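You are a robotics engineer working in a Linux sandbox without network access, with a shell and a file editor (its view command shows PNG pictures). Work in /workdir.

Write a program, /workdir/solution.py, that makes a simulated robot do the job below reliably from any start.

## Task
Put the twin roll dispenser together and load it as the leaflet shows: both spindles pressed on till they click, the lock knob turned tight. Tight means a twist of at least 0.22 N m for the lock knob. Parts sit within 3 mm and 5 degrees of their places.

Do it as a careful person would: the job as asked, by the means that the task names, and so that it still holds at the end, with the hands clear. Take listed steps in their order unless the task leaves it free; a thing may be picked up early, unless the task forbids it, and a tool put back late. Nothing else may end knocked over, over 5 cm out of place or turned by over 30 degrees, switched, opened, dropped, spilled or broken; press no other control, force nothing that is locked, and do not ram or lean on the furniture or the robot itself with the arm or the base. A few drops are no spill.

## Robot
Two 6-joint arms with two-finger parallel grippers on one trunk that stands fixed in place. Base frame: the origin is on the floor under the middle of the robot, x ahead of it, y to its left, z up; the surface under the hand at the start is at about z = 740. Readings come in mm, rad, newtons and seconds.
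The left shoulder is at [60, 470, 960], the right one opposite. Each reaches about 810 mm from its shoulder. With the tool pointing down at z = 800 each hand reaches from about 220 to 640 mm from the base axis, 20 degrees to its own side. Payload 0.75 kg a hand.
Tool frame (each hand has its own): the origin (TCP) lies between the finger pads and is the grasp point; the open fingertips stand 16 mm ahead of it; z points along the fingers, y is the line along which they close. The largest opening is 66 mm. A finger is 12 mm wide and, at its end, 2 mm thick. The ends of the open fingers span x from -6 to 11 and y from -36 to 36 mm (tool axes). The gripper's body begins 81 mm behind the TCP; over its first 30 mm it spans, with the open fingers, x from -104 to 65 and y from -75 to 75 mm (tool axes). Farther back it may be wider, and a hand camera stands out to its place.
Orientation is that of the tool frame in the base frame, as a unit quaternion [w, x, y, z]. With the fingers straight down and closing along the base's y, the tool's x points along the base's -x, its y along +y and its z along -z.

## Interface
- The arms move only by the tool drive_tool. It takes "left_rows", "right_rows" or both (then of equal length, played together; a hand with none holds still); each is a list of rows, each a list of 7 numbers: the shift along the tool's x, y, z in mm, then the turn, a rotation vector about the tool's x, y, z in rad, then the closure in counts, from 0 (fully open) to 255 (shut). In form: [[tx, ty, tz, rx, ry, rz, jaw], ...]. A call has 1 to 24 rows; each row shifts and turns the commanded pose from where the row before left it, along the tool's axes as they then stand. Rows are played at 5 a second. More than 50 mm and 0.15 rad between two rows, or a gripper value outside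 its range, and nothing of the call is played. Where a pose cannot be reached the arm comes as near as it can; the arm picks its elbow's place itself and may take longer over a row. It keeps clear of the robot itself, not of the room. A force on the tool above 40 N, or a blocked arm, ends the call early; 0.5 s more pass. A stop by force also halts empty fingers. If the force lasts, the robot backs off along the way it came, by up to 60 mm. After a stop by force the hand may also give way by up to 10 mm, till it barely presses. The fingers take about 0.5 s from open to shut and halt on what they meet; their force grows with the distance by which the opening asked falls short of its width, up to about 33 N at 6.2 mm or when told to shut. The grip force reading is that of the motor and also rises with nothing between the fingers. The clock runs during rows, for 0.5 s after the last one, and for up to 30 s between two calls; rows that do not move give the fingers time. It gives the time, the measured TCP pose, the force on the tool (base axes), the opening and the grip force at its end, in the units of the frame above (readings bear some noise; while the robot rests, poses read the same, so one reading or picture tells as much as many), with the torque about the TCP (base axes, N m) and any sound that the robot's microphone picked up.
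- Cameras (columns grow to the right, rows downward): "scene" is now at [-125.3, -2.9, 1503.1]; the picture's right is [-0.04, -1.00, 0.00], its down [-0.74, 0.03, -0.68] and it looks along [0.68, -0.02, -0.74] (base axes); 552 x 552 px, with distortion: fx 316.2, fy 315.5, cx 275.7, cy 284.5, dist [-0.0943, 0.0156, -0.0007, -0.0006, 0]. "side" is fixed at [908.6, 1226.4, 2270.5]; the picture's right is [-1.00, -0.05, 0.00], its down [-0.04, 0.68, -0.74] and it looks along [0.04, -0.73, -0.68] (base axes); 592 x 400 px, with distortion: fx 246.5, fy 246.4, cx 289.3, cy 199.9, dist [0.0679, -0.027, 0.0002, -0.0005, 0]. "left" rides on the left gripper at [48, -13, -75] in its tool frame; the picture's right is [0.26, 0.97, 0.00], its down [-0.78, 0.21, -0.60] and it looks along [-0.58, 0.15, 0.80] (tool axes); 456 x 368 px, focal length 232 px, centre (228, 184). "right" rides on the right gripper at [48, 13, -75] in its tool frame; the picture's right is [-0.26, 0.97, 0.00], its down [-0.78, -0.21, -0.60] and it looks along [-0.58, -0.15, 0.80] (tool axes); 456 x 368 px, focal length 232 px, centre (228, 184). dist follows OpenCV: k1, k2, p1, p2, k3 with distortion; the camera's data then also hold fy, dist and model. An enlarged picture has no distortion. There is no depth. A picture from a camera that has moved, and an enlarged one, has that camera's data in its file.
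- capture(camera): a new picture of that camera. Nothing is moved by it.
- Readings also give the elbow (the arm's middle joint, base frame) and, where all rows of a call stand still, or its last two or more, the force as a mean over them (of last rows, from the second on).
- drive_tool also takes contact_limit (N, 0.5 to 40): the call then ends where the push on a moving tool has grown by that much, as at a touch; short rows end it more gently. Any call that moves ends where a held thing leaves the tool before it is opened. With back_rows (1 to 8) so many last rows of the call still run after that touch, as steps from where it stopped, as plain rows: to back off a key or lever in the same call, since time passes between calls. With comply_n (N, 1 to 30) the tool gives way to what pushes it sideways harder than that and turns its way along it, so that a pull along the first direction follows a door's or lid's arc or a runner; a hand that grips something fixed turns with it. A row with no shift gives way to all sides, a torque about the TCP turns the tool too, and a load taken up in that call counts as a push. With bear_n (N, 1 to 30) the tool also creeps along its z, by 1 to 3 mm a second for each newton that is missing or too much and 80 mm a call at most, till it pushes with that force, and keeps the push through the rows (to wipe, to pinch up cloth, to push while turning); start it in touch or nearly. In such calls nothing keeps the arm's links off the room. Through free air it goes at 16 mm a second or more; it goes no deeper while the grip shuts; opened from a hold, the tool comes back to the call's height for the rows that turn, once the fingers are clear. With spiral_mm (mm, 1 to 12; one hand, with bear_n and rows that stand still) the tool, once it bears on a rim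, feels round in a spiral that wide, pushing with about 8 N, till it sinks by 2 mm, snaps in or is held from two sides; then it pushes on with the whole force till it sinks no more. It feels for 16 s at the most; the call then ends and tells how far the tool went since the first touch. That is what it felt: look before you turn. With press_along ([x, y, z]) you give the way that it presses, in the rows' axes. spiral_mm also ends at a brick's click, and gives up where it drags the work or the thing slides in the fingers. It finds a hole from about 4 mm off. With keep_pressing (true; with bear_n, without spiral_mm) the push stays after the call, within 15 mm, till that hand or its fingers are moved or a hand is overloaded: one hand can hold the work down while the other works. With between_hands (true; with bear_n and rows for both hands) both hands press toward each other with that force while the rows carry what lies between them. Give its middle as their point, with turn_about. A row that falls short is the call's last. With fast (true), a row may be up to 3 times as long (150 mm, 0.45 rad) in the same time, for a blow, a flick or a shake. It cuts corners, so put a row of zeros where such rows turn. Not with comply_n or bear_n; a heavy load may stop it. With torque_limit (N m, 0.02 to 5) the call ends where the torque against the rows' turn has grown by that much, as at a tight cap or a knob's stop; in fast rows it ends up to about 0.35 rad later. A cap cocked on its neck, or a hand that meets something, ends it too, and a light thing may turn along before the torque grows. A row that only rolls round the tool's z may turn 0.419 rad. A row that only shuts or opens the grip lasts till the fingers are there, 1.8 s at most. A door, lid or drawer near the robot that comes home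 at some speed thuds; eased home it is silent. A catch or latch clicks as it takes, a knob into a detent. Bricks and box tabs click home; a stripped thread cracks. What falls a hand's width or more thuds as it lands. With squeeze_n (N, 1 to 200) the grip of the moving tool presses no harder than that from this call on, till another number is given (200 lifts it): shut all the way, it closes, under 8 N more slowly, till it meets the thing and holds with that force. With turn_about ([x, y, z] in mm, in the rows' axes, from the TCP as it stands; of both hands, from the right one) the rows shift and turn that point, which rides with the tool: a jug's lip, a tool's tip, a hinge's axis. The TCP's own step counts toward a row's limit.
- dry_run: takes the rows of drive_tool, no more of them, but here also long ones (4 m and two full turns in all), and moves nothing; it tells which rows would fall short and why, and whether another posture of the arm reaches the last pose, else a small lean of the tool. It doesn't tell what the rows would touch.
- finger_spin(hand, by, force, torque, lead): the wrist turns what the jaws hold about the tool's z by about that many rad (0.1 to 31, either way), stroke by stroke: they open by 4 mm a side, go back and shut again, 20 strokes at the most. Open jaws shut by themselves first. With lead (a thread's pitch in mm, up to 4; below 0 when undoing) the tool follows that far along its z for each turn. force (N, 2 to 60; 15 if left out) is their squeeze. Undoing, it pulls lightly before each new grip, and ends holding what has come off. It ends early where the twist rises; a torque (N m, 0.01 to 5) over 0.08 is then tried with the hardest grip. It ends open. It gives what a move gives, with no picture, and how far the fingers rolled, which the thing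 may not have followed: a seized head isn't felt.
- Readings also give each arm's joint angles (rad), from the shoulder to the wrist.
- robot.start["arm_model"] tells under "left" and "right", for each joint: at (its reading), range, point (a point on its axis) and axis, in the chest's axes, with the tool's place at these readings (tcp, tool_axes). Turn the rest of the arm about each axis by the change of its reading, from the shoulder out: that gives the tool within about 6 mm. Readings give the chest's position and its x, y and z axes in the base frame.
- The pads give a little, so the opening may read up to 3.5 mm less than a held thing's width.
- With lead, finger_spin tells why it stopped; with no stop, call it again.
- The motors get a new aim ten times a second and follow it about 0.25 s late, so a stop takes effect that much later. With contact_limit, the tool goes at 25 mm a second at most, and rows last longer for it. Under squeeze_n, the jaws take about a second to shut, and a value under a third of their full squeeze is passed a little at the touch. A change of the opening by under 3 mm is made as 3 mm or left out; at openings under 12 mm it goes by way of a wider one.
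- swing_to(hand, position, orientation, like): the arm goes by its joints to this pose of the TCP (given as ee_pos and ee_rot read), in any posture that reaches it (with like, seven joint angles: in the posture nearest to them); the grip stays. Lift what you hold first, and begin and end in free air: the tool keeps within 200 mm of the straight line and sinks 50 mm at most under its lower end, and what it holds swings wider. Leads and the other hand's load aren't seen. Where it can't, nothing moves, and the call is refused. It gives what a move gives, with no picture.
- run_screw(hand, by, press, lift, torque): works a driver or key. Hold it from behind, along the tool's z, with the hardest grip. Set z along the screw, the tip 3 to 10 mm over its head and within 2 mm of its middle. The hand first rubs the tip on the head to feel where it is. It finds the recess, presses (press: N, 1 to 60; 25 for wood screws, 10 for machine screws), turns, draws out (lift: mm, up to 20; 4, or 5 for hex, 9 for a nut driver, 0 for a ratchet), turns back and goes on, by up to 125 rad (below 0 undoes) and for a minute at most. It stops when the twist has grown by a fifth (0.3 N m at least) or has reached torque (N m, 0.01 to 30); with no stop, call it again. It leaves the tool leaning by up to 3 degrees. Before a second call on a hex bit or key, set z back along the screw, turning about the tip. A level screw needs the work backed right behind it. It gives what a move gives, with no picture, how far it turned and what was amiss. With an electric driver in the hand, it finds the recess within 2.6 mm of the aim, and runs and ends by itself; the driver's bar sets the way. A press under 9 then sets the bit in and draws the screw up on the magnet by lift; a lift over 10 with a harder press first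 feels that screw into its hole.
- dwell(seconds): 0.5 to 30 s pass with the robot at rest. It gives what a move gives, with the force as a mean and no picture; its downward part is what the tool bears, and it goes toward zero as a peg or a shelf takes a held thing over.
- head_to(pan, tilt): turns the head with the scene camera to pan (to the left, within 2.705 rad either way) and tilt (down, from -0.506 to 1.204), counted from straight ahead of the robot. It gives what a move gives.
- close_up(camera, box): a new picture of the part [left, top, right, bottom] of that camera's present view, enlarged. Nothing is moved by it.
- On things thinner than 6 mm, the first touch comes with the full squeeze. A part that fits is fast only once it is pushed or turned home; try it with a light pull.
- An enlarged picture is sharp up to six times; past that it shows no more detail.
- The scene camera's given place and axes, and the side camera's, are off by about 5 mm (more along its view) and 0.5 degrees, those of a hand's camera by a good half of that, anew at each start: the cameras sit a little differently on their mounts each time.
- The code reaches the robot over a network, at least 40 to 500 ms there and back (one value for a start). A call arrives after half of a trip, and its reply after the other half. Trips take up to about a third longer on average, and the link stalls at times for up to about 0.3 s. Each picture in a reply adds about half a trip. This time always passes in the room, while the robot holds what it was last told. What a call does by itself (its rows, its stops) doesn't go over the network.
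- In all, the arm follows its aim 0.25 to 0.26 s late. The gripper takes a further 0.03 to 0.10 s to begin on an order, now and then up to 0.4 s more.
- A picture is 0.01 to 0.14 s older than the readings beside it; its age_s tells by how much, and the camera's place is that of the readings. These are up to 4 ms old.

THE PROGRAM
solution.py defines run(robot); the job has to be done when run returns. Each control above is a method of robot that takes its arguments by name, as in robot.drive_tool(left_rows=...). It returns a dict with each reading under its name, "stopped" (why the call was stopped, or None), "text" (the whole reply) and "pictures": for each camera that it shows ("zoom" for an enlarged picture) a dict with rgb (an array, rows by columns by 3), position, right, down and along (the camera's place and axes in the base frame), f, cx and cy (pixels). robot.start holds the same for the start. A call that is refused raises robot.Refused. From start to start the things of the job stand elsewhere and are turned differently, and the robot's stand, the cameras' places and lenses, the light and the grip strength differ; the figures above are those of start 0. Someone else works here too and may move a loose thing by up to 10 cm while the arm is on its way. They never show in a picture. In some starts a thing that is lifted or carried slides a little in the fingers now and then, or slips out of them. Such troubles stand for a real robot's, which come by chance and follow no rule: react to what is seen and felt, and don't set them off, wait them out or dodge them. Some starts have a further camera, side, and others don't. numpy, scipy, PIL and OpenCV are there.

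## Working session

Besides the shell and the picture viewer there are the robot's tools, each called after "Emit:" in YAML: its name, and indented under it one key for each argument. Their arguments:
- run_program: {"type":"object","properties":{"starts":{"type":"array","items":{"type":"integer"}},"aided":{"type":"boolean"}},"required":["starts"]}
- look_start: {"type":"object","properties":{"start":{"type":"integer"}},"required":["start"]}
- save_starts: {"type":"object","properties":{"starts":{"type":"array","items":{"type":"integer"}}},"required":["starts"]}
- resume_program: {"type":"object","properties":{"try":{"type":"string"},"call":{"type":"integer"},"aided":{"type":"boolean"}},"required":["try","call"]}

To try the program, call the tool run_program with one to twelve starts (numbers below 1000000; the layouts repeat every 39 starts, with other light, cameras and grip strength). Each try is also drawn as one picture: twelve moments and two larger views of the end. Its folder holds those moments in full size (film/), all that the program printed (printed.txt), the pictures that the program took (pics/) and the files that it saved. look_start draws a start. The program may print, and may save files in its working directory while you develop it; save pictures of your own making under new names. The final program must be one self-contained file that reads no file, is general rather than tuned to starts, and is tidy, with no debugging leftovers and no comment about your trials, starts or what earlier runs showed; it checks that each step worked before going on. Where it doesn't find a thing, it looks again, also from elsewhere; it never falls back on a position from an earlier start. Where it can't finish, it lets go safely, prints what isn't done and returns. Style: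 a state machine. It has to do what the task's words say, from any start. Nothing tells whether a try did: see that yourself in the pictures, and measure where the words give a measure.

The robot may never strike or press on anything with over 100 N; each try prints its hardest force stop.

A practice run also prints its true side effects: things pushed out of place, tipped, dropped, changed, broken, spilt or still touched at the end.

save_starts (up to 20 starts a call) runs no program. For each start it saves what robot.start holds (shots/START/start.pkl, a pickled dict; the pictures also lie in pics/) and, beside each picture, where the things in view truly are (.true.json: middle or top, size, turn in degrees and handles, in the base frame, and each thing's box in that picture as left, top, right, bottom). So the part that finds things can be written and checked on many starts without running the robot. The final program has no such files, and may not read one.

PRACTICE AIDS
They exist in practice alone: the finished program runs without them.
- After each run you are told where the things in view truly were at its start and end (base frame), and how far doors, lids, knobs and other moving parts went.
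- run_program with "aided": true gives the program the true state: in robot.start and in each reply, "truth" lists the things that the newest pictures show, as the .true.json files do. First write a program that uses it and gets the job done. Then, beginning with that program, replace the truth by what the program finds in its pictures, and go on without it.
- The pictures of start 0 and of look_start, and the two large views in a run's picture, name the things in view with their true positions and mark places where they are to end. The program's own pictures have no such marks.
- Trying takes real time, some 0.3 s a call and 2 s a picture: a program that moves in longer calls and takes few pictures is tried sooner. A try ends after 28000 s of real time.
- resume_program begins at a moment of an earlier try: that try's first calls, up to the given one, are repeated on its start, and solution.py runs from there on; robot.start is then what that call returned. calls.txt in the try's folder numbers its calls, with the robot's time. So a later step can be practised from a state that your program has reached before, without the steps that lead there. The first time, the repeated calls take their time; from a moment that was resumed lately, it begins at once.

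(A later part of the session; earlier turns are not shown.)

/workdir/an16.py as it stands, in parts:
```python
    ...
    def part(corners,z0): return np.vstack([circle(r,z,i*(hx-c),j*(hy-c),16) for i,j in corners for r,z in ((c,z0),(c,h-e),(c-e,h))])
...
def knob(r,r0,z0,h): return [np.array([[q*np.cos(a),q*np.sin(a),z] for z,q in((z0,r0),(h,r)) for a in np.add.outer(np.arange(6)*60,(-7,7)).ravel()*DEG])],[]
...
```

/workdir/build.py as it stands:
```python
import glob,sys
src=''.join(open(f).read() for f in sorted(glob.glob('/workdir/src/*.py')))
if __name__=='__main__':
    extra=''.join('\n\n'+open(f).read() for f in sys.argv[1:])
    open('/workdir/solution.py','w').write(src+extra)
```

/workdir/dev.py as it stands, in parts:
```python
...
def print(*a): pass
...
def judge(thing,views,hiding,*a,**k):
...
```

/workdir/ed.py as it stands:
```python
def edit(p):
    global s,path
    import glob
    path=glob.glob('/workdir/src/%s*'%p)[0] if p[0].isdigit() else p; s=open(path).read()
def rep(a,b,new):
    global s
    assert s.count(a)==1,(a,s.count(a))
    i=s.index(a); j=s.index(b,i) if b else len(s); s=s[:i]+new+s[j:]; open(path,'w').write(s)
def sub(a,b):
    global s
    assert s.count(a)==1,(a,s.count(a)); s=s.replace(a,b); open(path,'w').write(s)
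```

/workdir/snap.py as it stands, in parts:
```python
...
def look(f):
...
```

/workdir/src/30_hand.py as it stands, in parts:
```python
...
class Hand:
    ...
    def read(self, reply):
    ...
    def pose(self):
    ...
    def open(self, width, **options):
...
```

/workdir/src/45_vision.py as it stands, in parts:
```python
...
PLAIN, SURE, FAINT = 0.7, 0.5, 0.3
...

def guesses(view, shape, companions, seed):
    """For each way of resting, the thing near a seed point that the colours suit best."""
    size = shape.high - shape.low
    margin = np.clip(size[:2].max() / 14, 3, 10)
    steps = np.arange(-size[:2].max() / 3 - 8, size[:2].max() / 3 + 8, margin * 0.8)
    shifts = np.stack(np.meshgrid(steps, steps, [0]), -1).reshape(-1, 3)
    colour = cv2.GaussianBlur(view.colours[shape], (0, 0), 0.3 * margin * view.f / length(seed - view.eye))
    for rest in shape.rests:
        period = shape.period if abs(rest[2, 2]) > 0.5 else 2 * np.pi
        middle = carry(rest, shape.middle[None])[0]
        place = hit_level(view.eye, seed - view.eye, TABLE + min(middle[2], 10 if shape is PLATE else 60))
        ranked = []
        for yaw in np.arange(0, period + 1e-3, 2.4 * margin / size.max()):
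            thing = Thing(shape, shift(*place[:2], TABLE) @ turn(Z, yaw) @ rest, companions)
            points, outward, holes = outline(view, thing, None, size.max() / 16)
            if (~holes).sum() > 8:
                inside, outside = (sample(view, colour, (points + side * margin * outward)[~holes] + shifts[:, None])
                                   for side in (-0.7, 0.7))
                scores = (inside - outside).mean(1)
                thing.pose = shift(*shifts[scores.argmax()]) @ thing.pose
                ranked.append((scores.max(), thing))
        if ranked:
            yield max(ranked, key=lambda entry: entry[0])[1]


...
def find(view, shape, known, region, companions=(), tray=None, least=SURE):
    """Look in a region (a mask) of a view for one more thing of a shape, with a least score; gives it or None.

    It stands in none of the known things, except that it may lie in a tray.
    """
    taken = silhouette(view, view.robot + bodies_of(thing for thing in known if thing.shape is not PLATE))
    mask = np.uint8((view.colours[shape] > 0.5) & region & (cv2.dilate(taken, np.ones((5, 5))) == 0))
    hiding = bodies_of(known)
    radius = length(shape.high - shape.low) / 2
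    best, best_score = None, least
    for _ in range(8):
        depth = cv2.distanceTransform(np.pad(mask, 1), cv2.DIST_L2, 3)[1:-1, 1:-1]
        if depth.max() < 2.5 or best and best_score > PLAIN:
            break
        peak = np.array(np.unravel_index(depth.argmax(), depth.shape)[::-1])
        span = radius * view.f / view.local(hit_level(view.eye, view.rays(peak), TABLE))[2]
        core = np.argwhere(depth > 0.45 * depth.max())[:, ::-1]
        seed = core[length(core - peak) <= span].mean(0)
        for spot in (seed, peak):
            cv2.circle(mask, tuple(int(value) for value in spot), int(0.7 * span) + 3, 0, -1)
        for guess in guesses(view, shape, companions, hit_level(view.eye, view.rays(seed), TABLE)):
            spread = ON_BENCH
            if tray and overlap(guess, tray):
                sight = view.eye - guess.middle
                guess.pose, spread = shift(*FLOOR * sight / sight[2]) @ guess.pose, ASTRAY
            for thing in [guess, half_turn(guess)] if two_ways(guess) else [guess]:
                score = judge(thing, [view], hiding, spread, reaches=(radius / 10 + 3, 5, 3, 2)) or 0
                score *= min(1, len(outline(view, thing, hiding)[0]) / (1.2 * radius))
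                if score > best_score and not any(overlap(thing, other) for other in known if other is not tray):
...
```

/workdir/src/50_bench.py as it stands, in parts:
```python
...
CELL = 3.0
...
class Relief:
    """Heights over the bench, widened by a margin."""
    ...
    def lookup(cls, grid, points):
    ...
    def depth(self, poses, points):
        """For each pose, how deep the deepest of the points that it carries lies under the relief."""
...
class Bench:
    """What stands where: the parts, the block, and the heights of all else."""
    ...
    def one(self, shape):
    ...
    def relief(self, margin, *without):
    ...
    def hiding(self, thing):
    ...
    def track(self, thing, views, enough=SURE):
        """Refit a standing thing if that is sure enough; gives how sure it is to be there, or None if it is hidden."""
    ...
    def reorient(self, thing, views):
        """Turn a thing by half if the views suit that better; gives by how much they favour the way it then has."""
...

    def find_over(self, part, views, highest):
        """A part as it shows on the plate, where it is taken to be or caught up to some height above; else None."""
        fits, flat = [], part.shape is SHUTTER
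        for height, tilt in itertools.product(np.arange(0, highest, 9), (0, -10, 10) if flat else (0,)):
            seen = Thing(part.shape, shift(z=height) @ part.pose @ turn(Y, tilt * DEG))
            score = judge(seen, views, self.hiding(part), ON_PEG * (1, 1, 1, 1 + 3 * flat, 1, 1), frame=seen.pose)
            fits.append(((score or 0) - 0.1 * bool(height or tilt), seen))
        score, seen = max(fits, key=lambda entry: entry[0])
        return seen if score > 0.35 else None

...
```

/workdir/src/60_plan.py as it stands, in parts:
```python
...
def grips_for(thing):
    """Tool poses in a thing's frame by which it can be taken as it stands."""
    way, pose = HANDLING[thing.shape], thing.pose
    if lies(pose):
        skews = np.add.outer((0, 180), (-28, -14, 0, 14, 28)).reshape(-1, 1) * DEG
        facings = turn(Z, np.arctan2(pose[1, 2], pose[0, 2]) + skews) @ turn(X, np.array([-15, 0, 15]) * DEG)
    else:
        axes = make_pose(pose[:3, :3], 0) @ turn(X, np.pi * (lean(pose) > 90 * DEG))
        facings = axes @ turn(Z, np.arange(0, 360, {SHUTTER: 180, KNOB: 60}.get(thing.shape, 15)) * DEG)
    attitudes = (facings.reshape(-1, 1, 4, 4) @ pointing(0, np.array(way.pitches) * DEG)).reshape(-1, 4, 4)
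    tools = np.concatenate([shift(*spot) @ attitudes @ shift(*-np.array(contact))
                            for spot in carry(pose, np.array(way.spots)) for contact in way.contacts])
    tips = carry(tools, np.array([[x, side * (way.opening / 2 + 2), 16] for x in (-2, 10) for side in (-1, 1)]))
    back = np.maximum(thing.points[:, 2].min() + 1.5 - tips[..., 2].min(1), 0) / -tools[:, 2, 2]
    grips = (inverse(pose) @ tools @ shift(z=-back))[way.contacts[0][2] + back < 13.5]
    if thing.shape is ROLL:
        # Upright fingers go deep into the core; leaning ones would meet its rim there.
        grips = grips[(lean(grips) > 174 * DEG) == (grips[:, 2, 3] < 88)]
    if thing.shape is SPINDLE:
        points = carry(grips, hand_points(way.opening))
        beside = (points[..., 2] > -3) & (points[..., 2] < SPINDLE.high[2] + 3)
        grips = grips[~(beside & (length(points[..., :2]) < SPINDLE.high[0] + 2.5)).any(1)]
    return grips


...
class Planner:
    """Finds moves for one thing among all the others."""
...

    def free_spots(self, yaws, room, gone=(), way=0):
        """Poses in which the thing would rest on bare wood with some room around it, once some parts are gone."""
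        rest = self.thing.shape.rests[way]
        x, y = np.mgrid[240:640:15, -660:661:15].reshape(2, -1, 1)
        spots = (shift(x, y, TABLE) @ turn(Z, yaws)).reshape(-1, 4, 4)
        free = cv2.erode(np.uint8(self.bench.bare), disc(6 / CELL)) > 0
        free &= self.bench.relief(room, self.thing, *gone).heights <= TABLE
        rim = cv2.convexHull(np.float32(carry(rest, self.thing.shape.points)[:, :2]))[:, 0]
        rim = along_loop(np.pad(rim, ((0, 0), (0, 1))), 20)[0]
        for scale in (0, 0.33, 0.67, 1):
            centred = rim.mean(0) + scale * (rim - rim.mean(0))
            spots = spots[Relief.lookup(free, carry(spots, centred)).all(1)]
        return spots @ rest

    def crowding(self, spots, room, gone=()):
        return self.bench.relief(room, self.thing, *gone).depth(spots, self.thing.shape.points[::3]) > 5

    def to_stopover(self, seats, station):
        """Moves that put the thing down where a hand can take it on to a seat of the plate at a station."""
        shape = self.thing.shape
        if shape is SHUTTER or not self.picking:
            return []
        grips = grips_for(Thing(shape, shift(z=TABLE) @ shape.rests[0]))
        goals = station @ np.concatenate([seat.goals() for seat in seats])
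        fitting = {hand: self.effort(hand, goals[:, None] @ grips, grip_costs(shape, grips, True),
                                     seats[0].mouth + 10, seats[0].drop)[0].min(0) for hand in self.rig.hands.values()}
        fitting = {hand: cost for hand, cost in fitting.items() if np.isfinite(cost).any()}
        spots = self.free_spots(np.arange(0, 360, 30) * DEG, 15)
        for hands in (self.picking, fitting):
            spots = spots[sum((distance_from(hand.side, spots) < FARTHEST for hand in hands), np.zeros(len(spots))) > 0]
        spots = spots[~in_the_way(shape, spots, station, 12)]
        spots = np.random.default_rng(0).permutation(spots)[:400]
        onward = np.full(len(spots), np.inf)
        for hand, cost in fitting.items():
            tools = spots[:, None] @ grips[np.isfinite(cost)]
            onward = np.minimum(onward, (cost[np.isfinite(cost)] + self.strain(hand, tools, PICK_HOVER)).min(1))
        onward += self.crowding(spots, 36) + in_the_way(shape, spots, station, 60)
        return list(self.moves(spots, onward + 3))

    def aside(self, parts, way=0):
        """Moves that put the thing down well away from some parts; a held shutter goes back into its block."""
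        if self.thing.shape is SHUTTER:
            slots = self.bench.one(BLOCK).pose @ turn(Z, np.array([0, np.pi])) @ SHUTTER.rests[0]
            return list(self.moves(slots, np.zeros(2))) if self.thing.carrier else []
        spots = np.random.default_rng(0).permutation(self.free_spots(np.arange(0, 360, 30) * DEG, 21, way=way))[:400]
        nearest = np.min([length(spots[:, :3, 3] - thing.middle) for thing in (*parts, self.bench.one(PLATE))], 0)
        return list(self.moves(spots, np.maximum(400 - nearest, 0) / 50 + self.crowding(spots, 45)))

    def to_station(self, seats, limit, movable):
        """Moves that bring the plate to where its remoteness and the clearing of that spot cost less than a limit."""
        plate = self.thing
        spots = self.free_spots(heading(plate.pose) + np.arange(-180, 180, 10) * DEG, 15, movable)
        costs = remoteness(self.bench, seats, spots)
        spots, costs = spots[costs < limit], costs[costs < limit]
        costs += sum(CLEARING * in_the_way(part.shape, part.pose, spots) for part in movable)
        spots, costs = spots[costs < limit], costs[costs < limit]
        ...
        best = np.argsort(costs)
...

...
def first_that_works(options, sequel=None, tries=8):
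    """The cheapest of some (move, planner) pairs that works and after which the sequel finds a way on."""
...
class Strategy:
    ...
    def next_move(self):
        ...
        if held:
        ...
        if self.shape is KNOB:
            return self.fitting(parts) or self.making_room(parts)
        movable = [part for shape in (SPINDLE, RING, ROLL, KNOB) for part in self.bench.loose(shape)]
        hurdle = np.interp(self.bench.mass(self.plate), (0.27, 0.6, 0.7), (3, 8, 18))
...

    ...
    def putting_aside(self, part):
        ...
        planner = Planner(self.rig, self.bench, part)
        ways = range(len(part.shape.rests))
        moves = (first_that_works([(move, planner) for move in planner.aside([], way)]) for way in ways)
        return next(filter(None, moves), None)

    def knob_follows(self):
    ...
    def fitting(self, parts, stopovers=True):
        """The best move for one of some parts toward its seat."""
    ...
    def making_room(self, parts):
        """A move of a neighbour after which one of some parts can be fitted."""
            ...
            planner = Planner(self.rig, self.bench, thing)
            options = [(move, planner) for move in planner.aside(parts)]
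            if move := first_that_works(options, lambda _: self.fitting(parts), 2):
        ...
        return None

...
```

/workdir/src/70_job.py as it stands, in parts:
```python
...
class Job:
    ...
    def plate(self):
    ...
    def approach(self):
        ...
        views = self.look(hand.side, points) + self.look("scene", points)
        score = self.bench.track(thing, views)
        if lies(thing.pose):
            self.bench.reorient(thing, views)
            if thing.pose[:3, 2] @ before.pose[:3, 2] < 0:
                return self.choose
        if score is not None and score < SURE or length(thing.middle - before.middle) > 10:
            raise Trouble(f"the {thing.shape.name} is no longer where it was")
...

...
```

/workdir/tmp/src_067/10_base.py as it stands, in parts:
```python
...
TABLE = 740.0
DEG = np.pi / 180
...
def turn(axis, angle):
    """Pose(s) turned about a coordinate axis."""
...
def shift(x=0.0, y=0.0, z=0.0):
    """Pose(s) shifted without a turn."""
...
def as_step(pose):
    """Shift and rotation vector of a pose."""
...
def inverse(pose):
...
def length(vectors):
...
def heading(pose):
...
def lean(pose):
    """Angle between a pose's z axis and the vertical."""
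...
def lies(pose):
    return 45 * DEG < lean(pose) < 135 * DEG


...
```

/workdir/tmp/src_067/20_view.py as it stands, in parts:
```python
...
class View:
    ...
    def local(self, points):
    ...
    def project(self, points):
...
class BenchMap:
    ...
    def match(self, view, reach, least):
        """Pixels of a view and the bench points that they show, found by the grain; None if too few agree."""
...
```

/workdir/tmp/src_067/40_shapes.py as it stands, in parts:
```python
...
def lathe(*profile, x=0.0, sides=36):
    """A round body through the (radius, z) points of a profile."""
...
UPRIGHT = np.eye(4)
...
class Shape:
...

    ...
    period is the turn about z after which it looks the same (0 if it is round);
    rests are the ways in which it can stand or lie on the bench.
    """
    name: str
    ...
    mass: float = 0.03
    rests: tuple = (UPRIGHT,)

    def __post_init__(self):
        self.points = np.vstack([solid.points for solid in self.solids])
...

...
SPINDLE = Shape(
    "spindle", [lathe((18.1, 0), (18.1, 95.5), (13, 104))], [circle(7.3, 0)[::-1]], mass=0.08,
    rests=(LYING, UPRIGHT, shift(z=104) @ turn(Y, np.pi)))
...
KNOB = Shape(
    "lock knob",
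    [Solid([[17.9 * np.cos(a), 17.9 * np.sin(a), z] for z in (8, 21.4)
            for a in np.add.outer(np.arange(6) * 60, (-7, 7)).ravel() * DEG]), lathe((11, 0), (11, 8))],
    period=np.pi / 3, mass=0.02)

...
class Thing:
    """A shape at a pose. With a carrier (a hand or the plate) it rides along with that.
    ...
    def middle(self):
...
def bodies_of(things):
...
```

View /workdir/runs/069_start248/film.png

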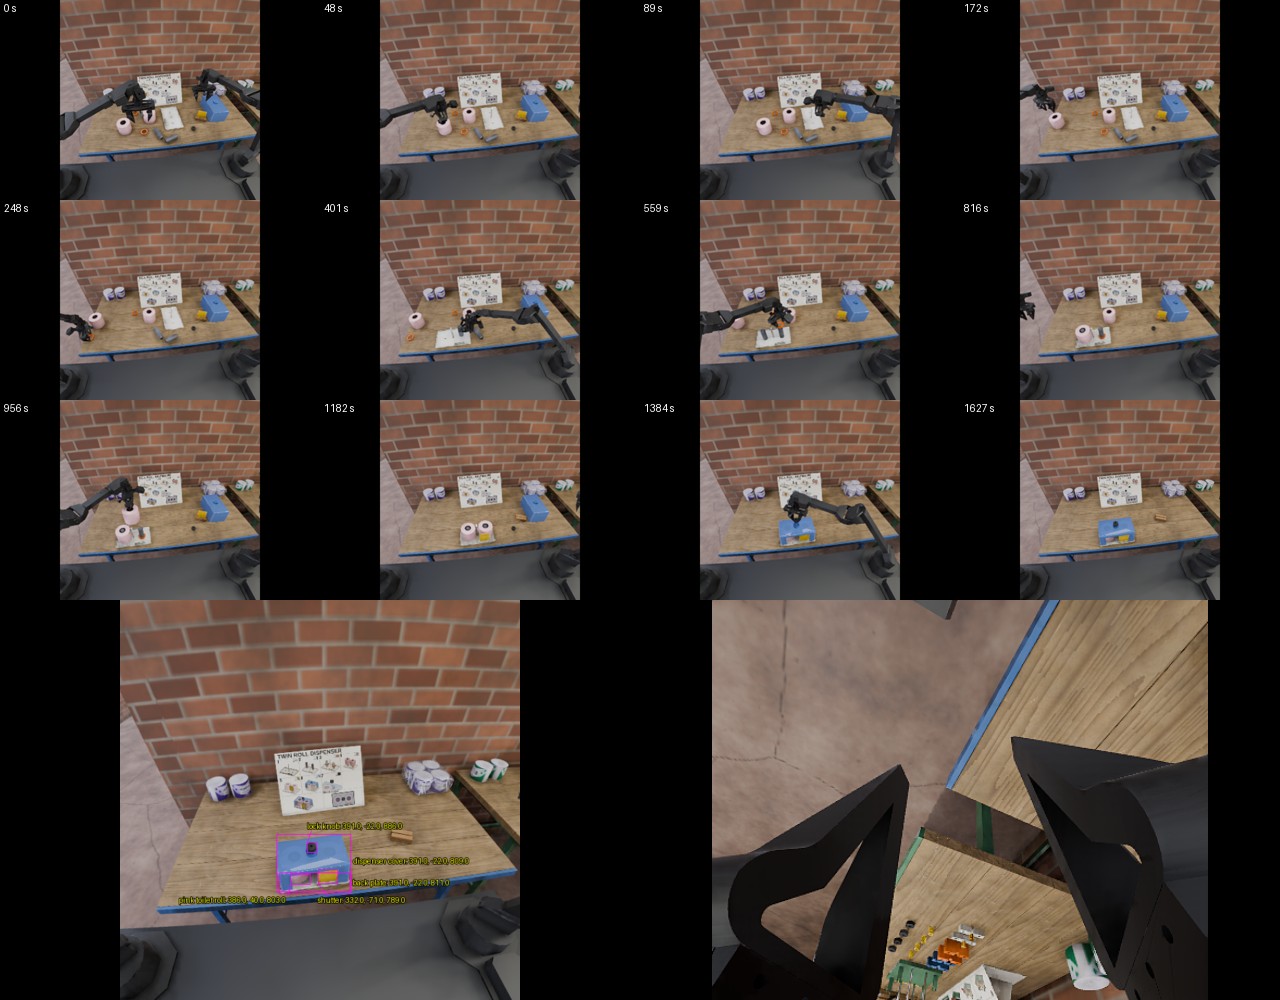

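```bash
cd /workdir && cp -r src tmp/src_069 && cp solution.py tmp/solution_069.py && cat dev.py && cat rs && cat snap.py && cat sp.sh simplan.py | head -80
```

```text
# ---- dev only
import pickle as _pk, time as _tm, os as _os, sys as _sys, traceback as _tb, io as _io
np.set_printoptions(precision=2,suppress=True,linewidth=200)
_T=[]; sys_print=print
def print(*a): pass
def tr(*a):
    s=' '.join(('%.2f'%x if isinstance(x,(float,np.floating)) else str(x)) for x in a); _T.append(s); open('trace.txt','a').write(s+'\n')
class Logged:
    def __init__(s,robot):
        s.r=robot; s.start=robot.start; s.Refused=robot.Refused; s.n=0; s.t=robot.start.get('time',0); s.last=robot.start; s.truth=None
    def __getattr__(s,k):
        f=getattr(s.r,k)
        def g(**a):
            r=f(**a); s.n+=1; s.t=r.get('time',s.t); s.truth=r.get('truth',s.truth)
            if 'time' in r:
                s.last=r; h=a.get('hand') or ('left' if 'left_rows' in a else 'right')
                ex=[l for l in r['text'].split('\n') if not l.startswith(('time','left','right','chest','head','stops so far')) or 'turned' in l or 'rolled' in l]
                open('calls.log','a').write('%d %.1f %s %s %s p%s F%s w%s g%s %s %s\n'%(s.n,s.t,k,h,{x:y for x,y in a.items() if x not in('left_rows','right_rows','position','orientation','like','hand')},r[h+'_ee_pos'],r[h+'_ft_force'],r[h+'_grip_width'],r[h+'_finger_force'],r['stopped'] or '',ex or ''))
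                if ex or r['stopped']: tr('   !',s.n,r['stopped'] or '',' | '.join(ex)[:300])
            return r
        return g
def _consts():
    d={k:v for k,v in globals().items() if isinstance(v,(type,Shape,Solid)) and getattr(v,'__module__',__name__)==__name__}
    return d
def _save(job,R,state):
    ids={id(v):k for k,v in _consts().items()}; ids[id(R)]='robot'
    class P(_pk.Pickler):
        def persistent_id(s,o): return ids.get(id(o))
    import zlib
    b=_io.BytesIO(); P(b).dump((job,R.n,state)); open('snap_%d_%s.pkl'%(R.n,state),'wb').write(zlib.compress(b.getvalue(),1))
def _load(path,R):
    import zlib
    class U(_pk.Unpickler):
        def persistent_load(s,k): return R if k=='robot' else globals()[k]
    return U(_io.BytesIO(zlib.decompress(open(path,'rb').read()))).load()
exec(open('/workdir/viz.py').read())
_state=['']
_look=Job.look
def _l(s,*a,**k):
    v=_look(s,*a,**k); R=s.rig.robot
    for x in v:
        cv2.imwrite('v_%d_%s.jpg'%(R.n,x.camera),overlay(x,s.bench.things,[],2)[...,::-1],[1,88])
        _pk.dump(dict(camera=x.camera,png=cv2.imencode('.png',x.rgb)[1],pose=x.pose,f=x.f,centre=x.centre,tones=dict(s.wood_tones),truth=R.truth,state=_state[0],
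            hands={k:(h.q,h.width,h.pose) for k,h in s.rig.hands.items()},things=[(t.shape.name,t.pose,getattr(t.carrier,'side',t.carrier is not None),t is (s.move and s.move.thing)) for t in s.bench.things]),open('look_%03d.pkl'%R.n,'wb'))
    return v
Job.look=_l
_judge=judge; _quiet=[0]
def judge(thing,views,hiding,*a,**k):
    b=thing.pose; m=thing.middle; r=_judge(thing,views,hiding,*a,**k)
    if 'reaches' not in k and (views[0].size[0]<1000 or length(thing.middle-m)>2 or (r or 0)<.6):
        tr('   fit',thing.shape.name,[v.camera[0] for v in views],r if r is None else round(r,2),thing.middle-m,as_step(thing.pose@inverse(b))[3:]/DEG)
    return r
_bm=Bench.map_the_rest
def _m(s,view):
    _bm(s,view); hiding=[]
    H=s.relief(3).heights-TABLE
    cv2.imwrite('map.jpg',np.vstack([cv2.resize(overlay(view,s.things,hiding,1),None,fx=.6,fy=.6,interpolation=cv2.INTER_AREA)[::-1,::-1,::-1],cv2.resize(np.uint8(np.dstack([s.top*100,s.bare*100,np.clip(H*.8+(H>0)*50,0,255)])),(1020,480),interpolation=cv2.INTER_NEAREST)[::-1,::-1]]))
Bench.map_the_rest=_m
def st(job,tag):
    m=job.move; h=m.hand; r=inverse(job.goal())@m.thing.pose; L=job.rig.robot.last
    tr('   ',tag,'rel',r[:3,3].round(1),(as_step(r)[3:]/DEG).round(1),'F',L.get(h.side+'_mean force',L[h.side+'_ft_force']),'w',h.width,*(['Tz',h.twist] if m.thing.shape is KNOB else []))
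def near(job,thing):
    T=[t for t in job.rig.robot.truth or [] if KIND.get(t['name']) is thing.shape]
    return min(T,key=lambda t:length(np.array(t['centre'])-thing.middle)) if T else None
def tru(job,tag,save=True):
    m=job.move; V=job.look('scene',around(np.vstack([m.thing.points,job.plate.points]),8)); t=near(job,m.thing); p=near(job,job.plate)
    if save: cv2.imwrite('e_%s.jpg'%tag,overlay(V[0],job.bench.things,[],2)[...,::-1])
    if t and p: tr('    true',tag,(np.array(t['centre'])-p['centre'])-(carry(job.goal(),m.thing.shape.middle[None])[0]-job.plate.middle),'tilt',t['tilt'],'yaw',t['yaw'],'plate',p['centre'],p['yaw'],p['tilt'])
_go=Hand.go; _job=[None]
def _g(s,pose,*a,**k):
    r=_go(s,pose,*a,**k); J=_job[0]
    if (len(a)>1 or k.get('push') is not None) and J and J.move and J.move.thing.carrier is s: st(J,'%d p%d to %.0f'%(s.rig.robot.n,a[1] if len(a)>1 else k['push'],(inverse(J.goal())@pose@J.move.thing.local)[2,3]))
    return r
Hand.go=_g
_roll=Hand.roll
def _r(s,a,*b,**k):
    r=_roll(s,a,*b,**k)
    if abs(a)<.1: tr('      twist',s.twist,s.forces[2])
    return r
Hand.roll=_r
def run(robot):
    R=Logged(robot); t0=_tm.time()
    if R.t>0:
        w=open('/workdir/resume.txt').read().split(); job,R.n,name=_load(w[0],R); job.__dict__={'strokes':0,'snug':False,**job.__dict__}; state=getattr(job,w[1] if len(w)>1 else name)
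    else: job=Job(R); state=job.calibrate
    _job[0]=job
    if _os.path.exists('/workdir/hook.py'): exec(open('/workdir/hook.py').read(),globals())
    if globals().get("EXP"): EXP(job); state=None
    try:
        while state:
            _save(job,R,state.__name__); m=job.move; name=_state[0]=state.__name__
            if globals().get('STOP') and STOP(job,name): break
            tr('%d %.0fs %s'%(R.n,R.t,name),*([m.thing.shape.name,m.hand.side,'seat' if m.seat else 'spot %s'%m.goal[:2,3],'cost %.1f pitch %d->%d rise %d'%(m.cost,180-lean(m.thing.pose@m.grip)/DEG,180-lean(job.goal()@m.grip)/DEG,m.rise)] if name=='approach' else []))
            try: state=state()
            except Trouble as e: tr('TROUBLE',e); state=job.after(e)
            if name=='calibrate': tr('    sightings',[sum(x[0]==k for x in job.rig.calibration.sightings) for k in SIDES])
            if name in('grip','align','slot_in','confirm_slot','press','thread','screw','regrip','tighten') and job.move: st(job,name) if name!='grip' else tr('    w',job.move.hand.width)
    except Exception: tr(_tb.format_exc()[-900:])
    tr('end %d calls %.0fs sim %.0fs real'%(R.n,R.t,_tm.time()-t0),'seated',sum(bool(s.part) for s in job.seats))
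    sys_print('\n'.join([l for l in _T[:-1] if l.startswith(('TROUBLE','Trace'))][-4:]+_T[-1:]))
#!/bin/bash
# rs RUN CALL STATE : set the resume point
cd /workdir; f=$(ls runs/$(printf %03d $1)_start${4:-*}/snap_$2_$3.pkl 2>/dev/null | head -1); [ -z "$f" ] && f=$(ls runs/$(printf %03d $1)_start${4:-*}/snap_$2[._]*pkl | head -1); echo "/workdir/$f $3" > resume.txt; cat resume.txt; python3 build.py dev.py
import build,sys,os
_cwd=os.getcwd(); os.chdir('/workdir/tmp')
exec(build.src+open('/workdir/dev.py').read()); os.chdir(_cwd); print=sys_print
def snap(run,n,start='*'):
    import glob
    class R: pass
    return _load(glob.glob('/workdir/runs/%03d_start%s/snap_%s_*.pkl'%(run,start,n))[0],R())[0]

import glob,pickle
SH={s.name:s for s in (PLATE,SPINDLE,RING,ROLL,SHUTTER,BLOCK,COVER,KNOB)}
def looks(run,start='*'): return sorted(glob.glob('/workdir/runs/%03d_start%s/look_*.pkl'%(run,start)))
def look(f):
    d=pickle.load(open(f,'rb')); v=View(d['camera'],dict(rgb=cv2.imdecode(d['png'],1),f=d['f'],cx=d['centre'][0]+.5,cy=d['centre'][1]+.5),d['pose'])
    d['view']=sort_colours(v,True,d["tones"]); d['T']=[Thing(SH[t[0]],t[1]) for t in d['things']]; d['n']=int(f[-7:-4])
    d['moved']=next((T for T,t in zip(d['T'],d['things']) if t[3]),None)
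    d['arms']=[(P@p,s) for q,w,P in d['hands'].values() for p,s in gripper_bodies(w)]+[(l,ARM_LINK) for k,(q,w,P) in d['hands'].items() for l in link_poses(k,q)[1:3]]
    v.robot=d['arms']; d['hide']=lambda t:bodies_of(o for o in d['T'] if o is not t)
    return d
__all__=[k for k in globals() if not k.startswith('__')]
export OMP_NUM_THREADS=1 OPENBLAS_NUM_THREADS=1; cd /workdir
(python3 simplan.py $(seq 0 19) > tmp/p1.txt 2>&1 &  python3 simplan.py $(seq 20 38) > tmp/p2.txt 2>&1; wait); cut -c1-230 tmp/p1.txt tmp/p2.txt
import build,sys,time,tools; exec(build.src)
exec(open('viz.py').read())
np.set_printoptions(precision=2,suppress=True,linewidth=200)
class FakeRobot:
    Refused=Exception
    def __init__(s,k): s.start=tools.load(k)
def setup(k):
    J=Job(FakeRobot(k)); tr=tools.truth(k); B=J.bench; B.things=from_truth(tr)
    import an24; b=an24.Bench(); b.outline_top(an24.smap(k)); B.top=b.top
    for t in B.things: t.oriented=True
    for t in tr:
        if 'leaflet' in t['name']:
            s=t['size']; B.ground=Relief(B.ground,[(shift(*t['centre'][:2],TABLE)@turn(Z,t['yaw']*DEG),box((-s[0]/2,s[0]/2),(-s[1]/2,s[1]/2),(0,t['foot_top_z'][1]-TABLE)))],3).heights
    B.bare=B.top&(B.ground<=TABLE)
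    for h in J.rig.hands.values(): h.q=PARKED.copy()
    return J
def play(k):
    J=setup(k); out=[]; t0=time.time()
    for n in range(26):
        try:
            if not J.empty: break
            J.choose()
        except Trouble as e: out.append('FAIL '+str(e)); break
        m=J.move; t=m.thing; tool=J.goal()@m.grip
        ab={PLATE:'P',SPINDLE:'s',RING:'r',ROLL:'R',SHUTTER:'Sh',COVER:'C',KNOB:'k'}[t.shape]
        d='%s%s'%(ab,'<' if m.hand.side=='left' else '>')+('%.0f'%m.cost if m.cost>2.5 else '')
        if m.rise>18: d+='^'
        if not m.seat: d='['+d+' %d,%d'%tuple(m.goal[:2,3])+(' %d°'%(wrap(heading(m.goal)-heading(t.pose))/DEG) if t.shape is PLATE else '')+']'
        P=Planner(J.rig,J.bench,t).carrying(m,t.pose@m.grip)[0]; q=m.hand.joints(P); tl=lean(P@inverse(m.grip)).max()/DEG
        if t.shape is PLATE and J.bench.mass(t)>.5: d+='M%.2f'%J.bench.mass(t)
        b=burden(m.hand.side,q,J.bench.mass(t))
        if b.max()>10.6: d+='B%.1f,%.1f'%(b[0],b.max())
        if t.shape is not SPINDLE and tl>5: d+='t%.0f'%tl
        out.append(d); t.put_on(J.plate if m.seat else None); t.pose=J.goal()
        if m.seat: m.seat.part=t
    print(k,'%.0fs'%(time.time()-t0),' '.join(out),flush=True)
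if __name__=='__main__':
    for k in (map(int,sys.argv[1:]) if len(sys.argv)>1 else range(39)): play(k)
```

```bash
cd /workdir && sed -n '/^614/,$p' runs/065_start207/trace.txt | cut -c1-150 | head -40; ls runs/065_start207/look_6* | head -20; ls runs/068_start6 runs/068_start6/pics | head -50; cat sh.py
```

```text
614 1289s recover
614 1289s survey
   ! 617 stopped in row 3 (right hand): the held thing left the tool; the commanded pose is now the measured one stopped in row 3 (right hand): the he
TROUBLE the right hand was stopped: stopped in row 3 (right hand): the held thing left the tool; the commanded pose is now the measured one
617 1303s recover
619 1306s survey
   fit lock knob ['s'] 0.08 [1.93 1.99 0.  ] [ 0.    0.   -2.56]
626 1317s check
626 1317s choose
626 1317s approach lock knob right seat cost 0.0 pitch 0->0 rise 0
   fit lock knob ['r', 's'] 0.36 [ 5.18 -2.04  0.  ] [0.   0.   2.01]
TROUBLE the lock knob is no longer where it was
630 1329s recover
632 1333s survey
   fit lock knob ['s'] 0.50 [-0.02  0.01  0.  ] [ 0.   0.  -0.4]
639 1343s check
639 1343s choose
639 1343s search
665 1438s choose
665 1438s approach lock knob right seat cost 1.0 pitch 0->0 rise 0
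   fit lock knob ['r', 's'] 0.42 [1.19 1.84 0.  ] [ 0.    0.   -3.96]
TROUBLE the lock knob is no longer where it was
670 1451s recover
672 1455s survey
   fit lock knob ['s'] 0.50 [-5.45  6.3   0.  ] [0.   0.   3.09]
680 1469s check
680 1469s choose
680 1469s approach lock knob right seat cost 0.2 pitch 0->0 rise 0
   fit lock knob ['r', 's'] 0.44 [ 3.46 -3.33  0.  ] [ 0.    0.   -1.25]
TROUBLE the lock knob is no longer where it was
684 1479s recover
686 1483s survey
   fit lock knob ['s'] 0.50 [ 0.01 -0.01  0.  ] [ 0.    0.   -0.03]
693 1491s check
693 1491s choose
693 1491s approach lock knob right seat cost 0.1 pitch 0->0 rise 0
   fit lock knob ['r', 's'] 0.35 [ 3.51 -0.84  0.  ] [0.   0.   1.62]
TROUBLE the lock knob is no longer where it was
697 1503s recover
699 1507s survey
runs/065_start207/look_609.pkl
runs/065_start207/look_610.pkl
runs/065_start207/look_613.pkl
runs/065_start207/look_614.pkl
runs/065_start207/look_629.pkl
runs/065_start207/look_630.pkl
runs/065_start207/look_642.pkl
runs/065_start207/look_644.pkl
runs/065_start207/look_646.pkl
runs/065_start207/look_648.pkl
runs/065_start207/look_654.pkl
runs/065_start207/look_660.pkl
runs/065_start207/look_662.pkl
runs/065_start207/look_669.pkl
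runs/065_start207/look_670.pkl
runs/065_start207/look_683.pkl
runs/065_start207/look_684.pkl
runs/065_start207/look_696.pkl
runs/065_start207/look_697.pkl
runs/068_start6:
calls.log
calls.txt
film
film.png
map.jpg
pics
printed.txt
snap_0_calibrate.pkl
snap_54_survey.pkl
snap_58_check.pkl
solution.py
trace.txt

runs/068_start6/pics:
000_left.json
000_left.png
000_right.json
000_right.png
000_scene.json
000_scene.png
000_side.json
000_side.png
004_zoom.json
004_zoom.png
005_zoom.json
005_zoom.png
006_zoom.json
006_zoom.png
007_zoom.json
007_zoom.png
008_zoom.json
008_zoom.png
009_zoom.json
009_zoom.png
010_zoom.json
010_zoom.png
011_zoom.json
011_zoom.png
012_zoom.json
012_zoom.png
013_zoom.json
013_zoom.png
015_left.json
015_left.png
018_left.json
018_left.png
020_left.json
020_left.png
023_left.json
import sys,glob; from tools import *
# sh.py RUN[_START] height cols names...
a=sys.argv[1].split('_'); d=glob.glob('/workdir/runs/%03d_start%s'%(int(a[0]),a[1] if len(a)>1 else '*'))[0]
ims=[im(sorted(glob.glob(d+'/'+n+'*'))[0]) for n in sys.argv[4:]]
H=int(sys.argv[2]); sheet([cv2.resize(i,(i.shape[1]*H//i.shape[0],H),interpolation=cv2.INTER_AREA) for i in ims],int(sys.argv[3]),'/workdir/tmp/a.png')
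```

```bash
cd /workdir && cat > an70.py <<'EOF'
from snap import *
import tools
ims=[]
for n in (609,610,629,630,669,670,683,684):
    d=look('runs/065_start207/look_%d.pkl'%n); v=d['view']; k=[t for t in d['T'] if t.shape is KNOB][0]
    c=v.project(k.middle[None])[0]; r=int(32*v.f/v.local(k.middle[None])[0,2])
    im=cv2.getRectSubPix(v.rgb,(2*r,2*r),tuple(map(float,c))); im=np.uint8(255*(im/255.)**.6)
    ims.append(cv2.resize(im,(240,240),interpolation=cv2.INTER_CUBIC))
cv2.imwrite('tmp/a.png',np.vstack([np.hstack(ims[:4]),np.hstack(ims[4:])])[...,::-1])
EOF
python3 an70.py
```

```text
(no output)
```

View /workdir/tmp/a.png

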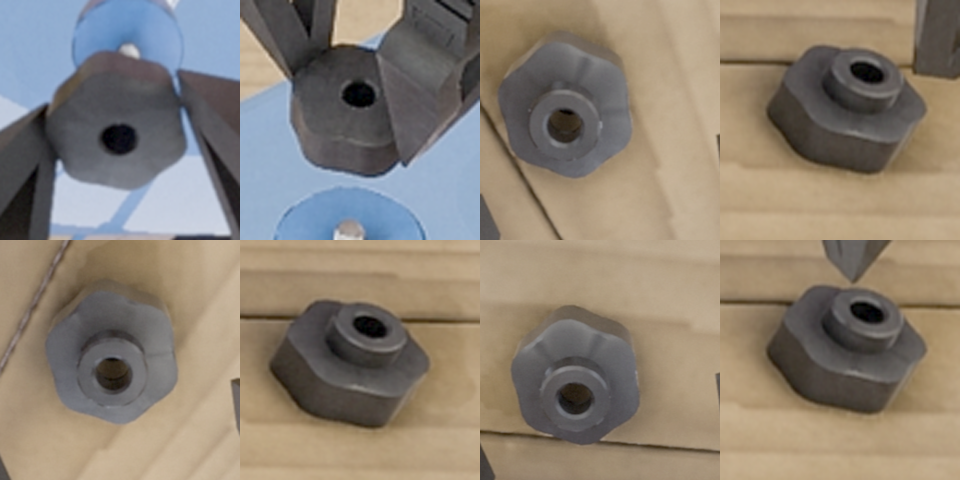

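```bash
cd /workdir && cat > an71.py <<'EOF'
import glob,re,numpy as np
for d in sorted(glob.glob('runs/0[4-6]*_start*')):
    try: L=open(d+'/trace.txt').read().split('\n'); C=open(d+'/calls.log').read().split('\n')
    except: continue
    if not L[0].startswith('0 0s'): continue
    P={}
    for c in C:
        m=re.match(r'(\d+) ([\d.]+) \w+ (\w+) .* p\[(.*?)\]',c)
        if m: P[int(m[1])]=(float(m[2]),np.array(eval(m[4])))
    for i,l in enumerate(L):
        if re.match(r'\d+ \d+s approach',l): cur=l
        if re.match(r'\d+ \d+s transport',l): n0=int(l.split()[0])
        if l.startswith('   !') and 'left the tool' in l:
            n=int(l.split()[1]); a=P[max(k for k in P if k<=n0)]; b=P[n]
            print(d[5:],cur.split('approach ')[-1].split(' cost')[0][:40].ljust(40),'dt %.1f'%(b[0]-a[0]),'from',a[1].round(),'at',b[1].round())
EOF
python3 an71.py; sed -n '/^60[0-9] /,/^614/p' runs/065_start207/trace.txt | cut -c1-170 | tail -12
```

```text
054_start0 spindle left spot [344.97 611.  ]        dt 2.7 from [613.  93. 769.] at [613.  92. 864.]
054_start0 roll left seat                           dt 14.1 from [466. 406. 834.] at [556. 438. 866.]
054_start2 cover right seat                         dt 2.2 from [ 618. -428.  873.] at [ 620. -430.  911.]
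054_start2 cover right seat                         dt 3.3 from [ 614. -434.  873.] at [ 602. -329.  938.]
054_start6 roll left seat                           dt 3.2 from [607. 352. 837.] at [604. 329. 880.]
054_start7 roll left seat                           dt 11.9 from [501. 141. 833.] at [534. 453. 869.]
055_start14 back plate right spot [390. 150.]        dt 2.5 from [ 559. -169.  876.] at [ 561. -167.  913.]
057_start41 back plate right spot [405. 120.]        dt 3.1 from [ 573. -114.  876.] at [566. -95. 986.]
057_start54 spindle left seat                        dt 12.8 from [479. 432. 763.] at [448. 128. 866.]
058_start48 shutter right seat                       dt 2.4 from [ 483. -501.  830.] at [ 482. -502.  880.]
059_start134 spindle left spot [359.97 289.  ]        dt 2.4 from [299. 348. 763.] at [302. 348. 796.]
059_start137 spindle left seat                        dt 3.9 from [457. 455. 758.] at [482. 437. 825.]
060_start145 spindle left seat                        dt 28.4 from [382. 583. 761.] at [425.  65. 863.]
064_start195 spindle left spot [269.97 611.  ]        dt 2.9 from [615.  95. 772.] at [615.  96. 858.]
064_start202 back plate left spot [345. -30.]         dt 3.4 from [342.  99. 875.] at [350.  29. 912.]
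064_start205 back plate left spot [390. -45.]         dt 2.7 from [466. 100. 874.] at [468.  98. 970.]
064_start231 spindle left spot [596.   450.03]        dt 2.7 from [643.  70. 761.] at [644.  70. 832.]
065_start206 back plate right spot [390.  60.]        dt 2.2 from [550. -69. 881.] at [551. -68. 918.]
065_start206 spindle left seat                        dt 11.8 from [416. 633. 766.] at [410.  18. 952.]
065_start206 cover right seat                         dt 2.4 from [ 446. -443.  872.] at [ 448. -442.  911.]
065_start207 back plate right spot [390.  60.]        dt 2.0 from [492. -74. 871.] at [494. -74. 907.]
065_start207 back plate left spot [345. -45.]         dt 2.1 from [381.  56. 877.] at [382.  54. 918.]
065_start207 back plate left spot [345. -45.]         dt 2.4 from [380.  61. 873.] at [384.  59. 915.]
065_start207 lock knob right seat                     dt 36.3 from [ 602. -490.  803.] at [ 600. -483.  804.]
065_start229 spindle left seat                        dt 2.6 from [445. 667. 757.] at [447. 668. 791.]
065_start230 roll left spot [435. 420.]               dt 6.2 from [573. 102. 824.] at [513. 210. 874.]
066_start215 spindle left spot [480. 442.]            dt 5.8 from [636. 211. 768.] at [636. 211. 874.]
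066_start222 back plate left spot [450. 150.]         dt 3.9 from [453. -53. 871.] at [467.  56. 922.]
067_start234 lock knob left spot [495. 645.]          dt 13.8 from [287. -85. 763.] at [527. 596. 786.]
067_start234 spindle left spot [293. 615.]            dt 12.5 from [615. 101. 766.] at [411. 585. 795.]
067_start234 cover right seat                         dt 4.3 from [ 425. -398.  877.] at [ 478. -255.  954.]
605 1267s check
605 1267s choose
605 1267s transport
608 1284s align
   fit cover ['r', 's'] 0.52 [-0.46 -0.34  0.  ] [ 0.    0.   -0.23]
   fit lock knob ['r', 's'] 0.65 [ 0.5   0.28 -0.85] [0.9  0.96 0.  ]
   fit lock knob ['r', 's'] 0.63 [ 2.24 -1.2  -1.4 ] [-3.84 -4.61 -0.05]
   fit lock knob ['r', 's'] 0.67 [-1.2   1.54 -1.13] [2.75 3.   0.06]
   fit cover ['r', 's'] 0.48 [-3.1   1.99  0.  ] [ 0.    0.   -0.91]
TROUBLE the back plate is no longer where it was
    align rel [-0.4 -0.3 16.4] [ 0.1 -0.1  0. ] F [0.94, 1.71, 2.04] w 34.30 Tz 0.04
614 1289s recover
```

```bash
cd /workdir && cat > e.py <<'EOF'
from ed import *
edit('10')
sub("    return 45 * DEG < lean(pose) < 135 * DEG","    return 30 * DEG < lean(pose) < 150 * DEG")
edit('40')
sub('''    rests are the ways in which it can stand or lie on the bench.
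''','''    rests are the ways in which it stands or lies on the bench, and tumbles those that only a fall leads to.
''')
sub('''    rests: tuple = (UPRIGHT,)
''','''    rests: tuple = (UPRIGHT,)
    tumbles: tuple = ()
''')
sub('''lathe((11, 0), (11, 8))],
    period=np.pi / 3, mass=0.02)''','''lathe((9, 0), (9, 8))],
    period=np.pi / 3, mass=0.02,
    tumbles=(shift(-10.7, 0, 18) @ turn(Y, 90 * DEG), shift(-7.2, 0, 6.1) @ turn(Y, 42 * DEG),
             shift(z=21.4) @ turn(Y, np.pi)))''')
edit('45')
sub('''def guesses(view, shape, companions, seed):
    """For each way of resting, the thing near a seed point that the colours suit best."""''',
'''def guesses(view, shape, rests, companions, seed):
    """For each of some ways of resting, the thing near a seed point that the colours suit best."""''')
sub('''    for rest in shape.rests:
        period = shape.period if abs(rest[2, 2]) > 0.5 else 2 * np.pi
''','''    for rest in rests:
        period = 2 * np.pi if lies(rest) else shape.period
''')
sub('''    It stands in none of the known things, except that it may lie in a tray.
''','''    It stands in none of the known things. With a tray it has fallen, and may lie in that and in any way.
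''')
sub('''    hiding = bodies_of(known)
    radius''','''    hiding, rests = bodies_of(known), shape.rests + (shape.tumbles if tray else ())
    radius''')
sub("guesses(view, shape, companions, hit_level","guesses(view, shape, rests, companions, hit_level")
edit('50')
sub('''    def find_over(self, part, views, highest):''','''    def find_rest(self, thing, views):
        """Set a thing that has fallen to the way of resting that the views suit best."""
        shape, ways = thing.shape, [Thing(thing.shape, thing.pose)]
        ground = shift(*thing.middle[:2], thing.points[:, 2].min())
        for rest in shape.rests + shape.tumbles:
            yaws = np.arange(0, 2 * np.pi if lies(rest) else shape.period, 0.53)
            ways += [Thing(shape, pose) for pose in ground @ turn(Z, yaws) @ rest]
        scores = [judge(way, views, self.hiding(thing)) or 0 for way in ways]
        if max(scores) > max(scores[0] + 0.03, SURE):
            thing.pose = ways[np.argmax(scores)].pose

    def find_over(self, part, views, highest):''')
edit('60')
sub('''    if thing.shape is SPINDLE:
        points = carry''','''    if thing.shape is KNOB:
        grips = grips[abs(grips[:, 2, 1]) < 0.05]
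    if thing.shape is SPINDLE:
        points = carry''')
sub('''    def free_spots(self, yaws, room, gone=(), way=0):''','''    def free_spots(self, rest, yaws, room, gone=()):''')
sub('''        rest = self.thing.shape.rests[way]
''','')
sub("spots = self.free_spots(np.arange(0, 360, 30) * DEG, 15)","spots = self.free_spots(shape.rests[0], np.arange(0, 360, 30) * DEG, 15)")
sub("def aside(self, parts, way=0):","def aside(self, parts, rest):")
sub("self.free_spots(np.arange(0, 360, 30) * DEG, 21, way=way)","self.free_spots(rest, np.arange(0, 360, 30) * DEG, 21)")
sub("self.free_spots(heading(plate.pose)","self.free_spots(UPRIGHT, heading(plate.pose)")
sub('''    def crowding(self, spots, room, gone=()):
        return self.bench.relief(room, self.thing, *gone).depth(spots, self.thing.shape.points[::3]) > 5
''','''    def crowding(self, spots, room, gone=()):
        """What it costs that some spots have no room around them; the knob rolls, so it also shuns the bench's edge."""
        cost = 1.0 * (self.bench.relief(room, self.thing, *gone).depth(spots, self.thing.shape.points[::3]) > 5)
        if self.thing.shape is KNOB:
            inland = CELL * cv2.distanceTransform(np.uint8(self.bench.top), cv2.DIST_L2, 3)
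            cost += np.maximum(150 - Relief.lookup(inland, spots[:, :3, 3]), 0) / 50
        return cost
''')
sub('''            return self.fitting(parts) or self.making_room(parts)
        movable''','''            return self.fitting(parts) or self.turning_over(*parts) or self.making_room(parts)
        movable''')
sub('''        ways = range(len(part.shape.rests))
        moves = (first_that_works([(move, planner) for move in planner.aside([], way)]) for way in ways)
        return next(filter(None, moves), None)
''','''        for rest in part.shape.rests + part.shape.tumbles:
            if move := first_that_works([(move, planner) for move in planner.aside([], rest)]):
                return move
        return None

    def turning_over(self, knob):
        """A move that lays an overturned knob on its side, from where it can be set upright."""
        planner = Planner(self.rig, self.bench, knob)
        moves = planner.aside([], KNOB.tumbles[0]) if lean(knob.pose) > 30 * DEG else []
        return first_that_works([(move, planner) for move in moves], lambda _: self.fitting([knob]), 16)
''')
sub("planner.aside(parts)]","planner.aside(parts, thing.shape.rests[0])]")
edit('70')
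sub('''        score = self.bench.track(thing, views)
        if lies(thing.pose):
            self.bench.reorient(thing, views)
            if thing.pose[:3, 2] @ before.pose[:3, 2] < 0:
                return self.choose
''','''        if thing.shape.tumbles and thing.shape in self.bench.dropped:
            self.bench.find_rest(thing, views)
        score = self.bench.track(thing, views)
        if lies(thing.pose):
            self.bench.reorient(thing, views)
        if length(as_step(inverse(before.pose) @ thing.pose)[3:]) > 25 * DEG:
            return self.choose
''')
EOF
python3 e.py && python3 build.py dev.py && cat > an72.py <<'EOF'
from snap import *
import time,sys
def test(f1,f2):
    a,b=look(f1),look(f2); B=Bench(); B.things=a['T']; k=B.one(KNOB); V=[a['view'],b['view']]
    out=[]
    ground=shift(*k.middle[:2],TABLE); t0=time.time()
    for rest in KNOB.rests+KNOB.tumbles:
        yaws=np.arange(0,2*np.pi if lies(rest) else KNOB.period,.53)
        out.append(max(judge(Thing(KNOB,p),V,B.hiding(k)) or 0 for p in ground@turn(Z,yaws)@rest))
    print(f1[-22:],np.round(out,2),'%.1fs'%(time.time()-t0))
for n in (629,669,683,696): test('runs/065_start207/look_%d.pkl'%n,'runs/065_start207/look_%d.pkl'%(n+1))
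import re
for d in sorted(glob.glob('runs/06[67]_start*')):
    L=open(d+'/trace.txt').read().split('\n'); fs=sorted(glob.glob(d+'/look_*.pkl'))
    n=[int(l.split()[0]) for l in L if 'approach lock knob' in l][-1]
    fs=[f for f in fs if int(f[-7:-4])>n][:2]; test(*fs)
EOF
python3 an72.py
```

```text
_start207/look_629.pkl [0.44 0.44 0.48 0.77] 1.3s
_start207/look_669.pkl [0.41 0.39 0.46 0.72] 1.3s
_start207/look_683.pkl [0.47 0.44 0.5  0.81] 1.3s
_start207/look_696.pkl [0.46 0.43 0.44 0.77] 1.3s
_start214/look_537.pkl [0.86 0.62 0.67 0.5 ] 1.5s
_start215/look_557.pkl [0.82 0.64 0.72 0.64] 1.6s
_start216/look_505.pkl [0.79 0.55 0.68 0.51] 1.5s
_start217/look_561.pkl [0.85 0.59 0.59 0.53] 1.5s
_start218/look_500.pkl [0.76 0.56 0.72 0.46] 1.5sTraceback (most recent call last):
  File "/workdir/an72.py", line 15, in <module>
    n=[int(l.split()[0]) for l in L if 'approach lock knob' in l][-1]
      ~~~~~~~~~~~~~~~~~~~~~~~~~~~~~~~~~~~~~~~~~~~~~~~~~~~~~~~~~~~^^^^
IndexError: list index out of range
```

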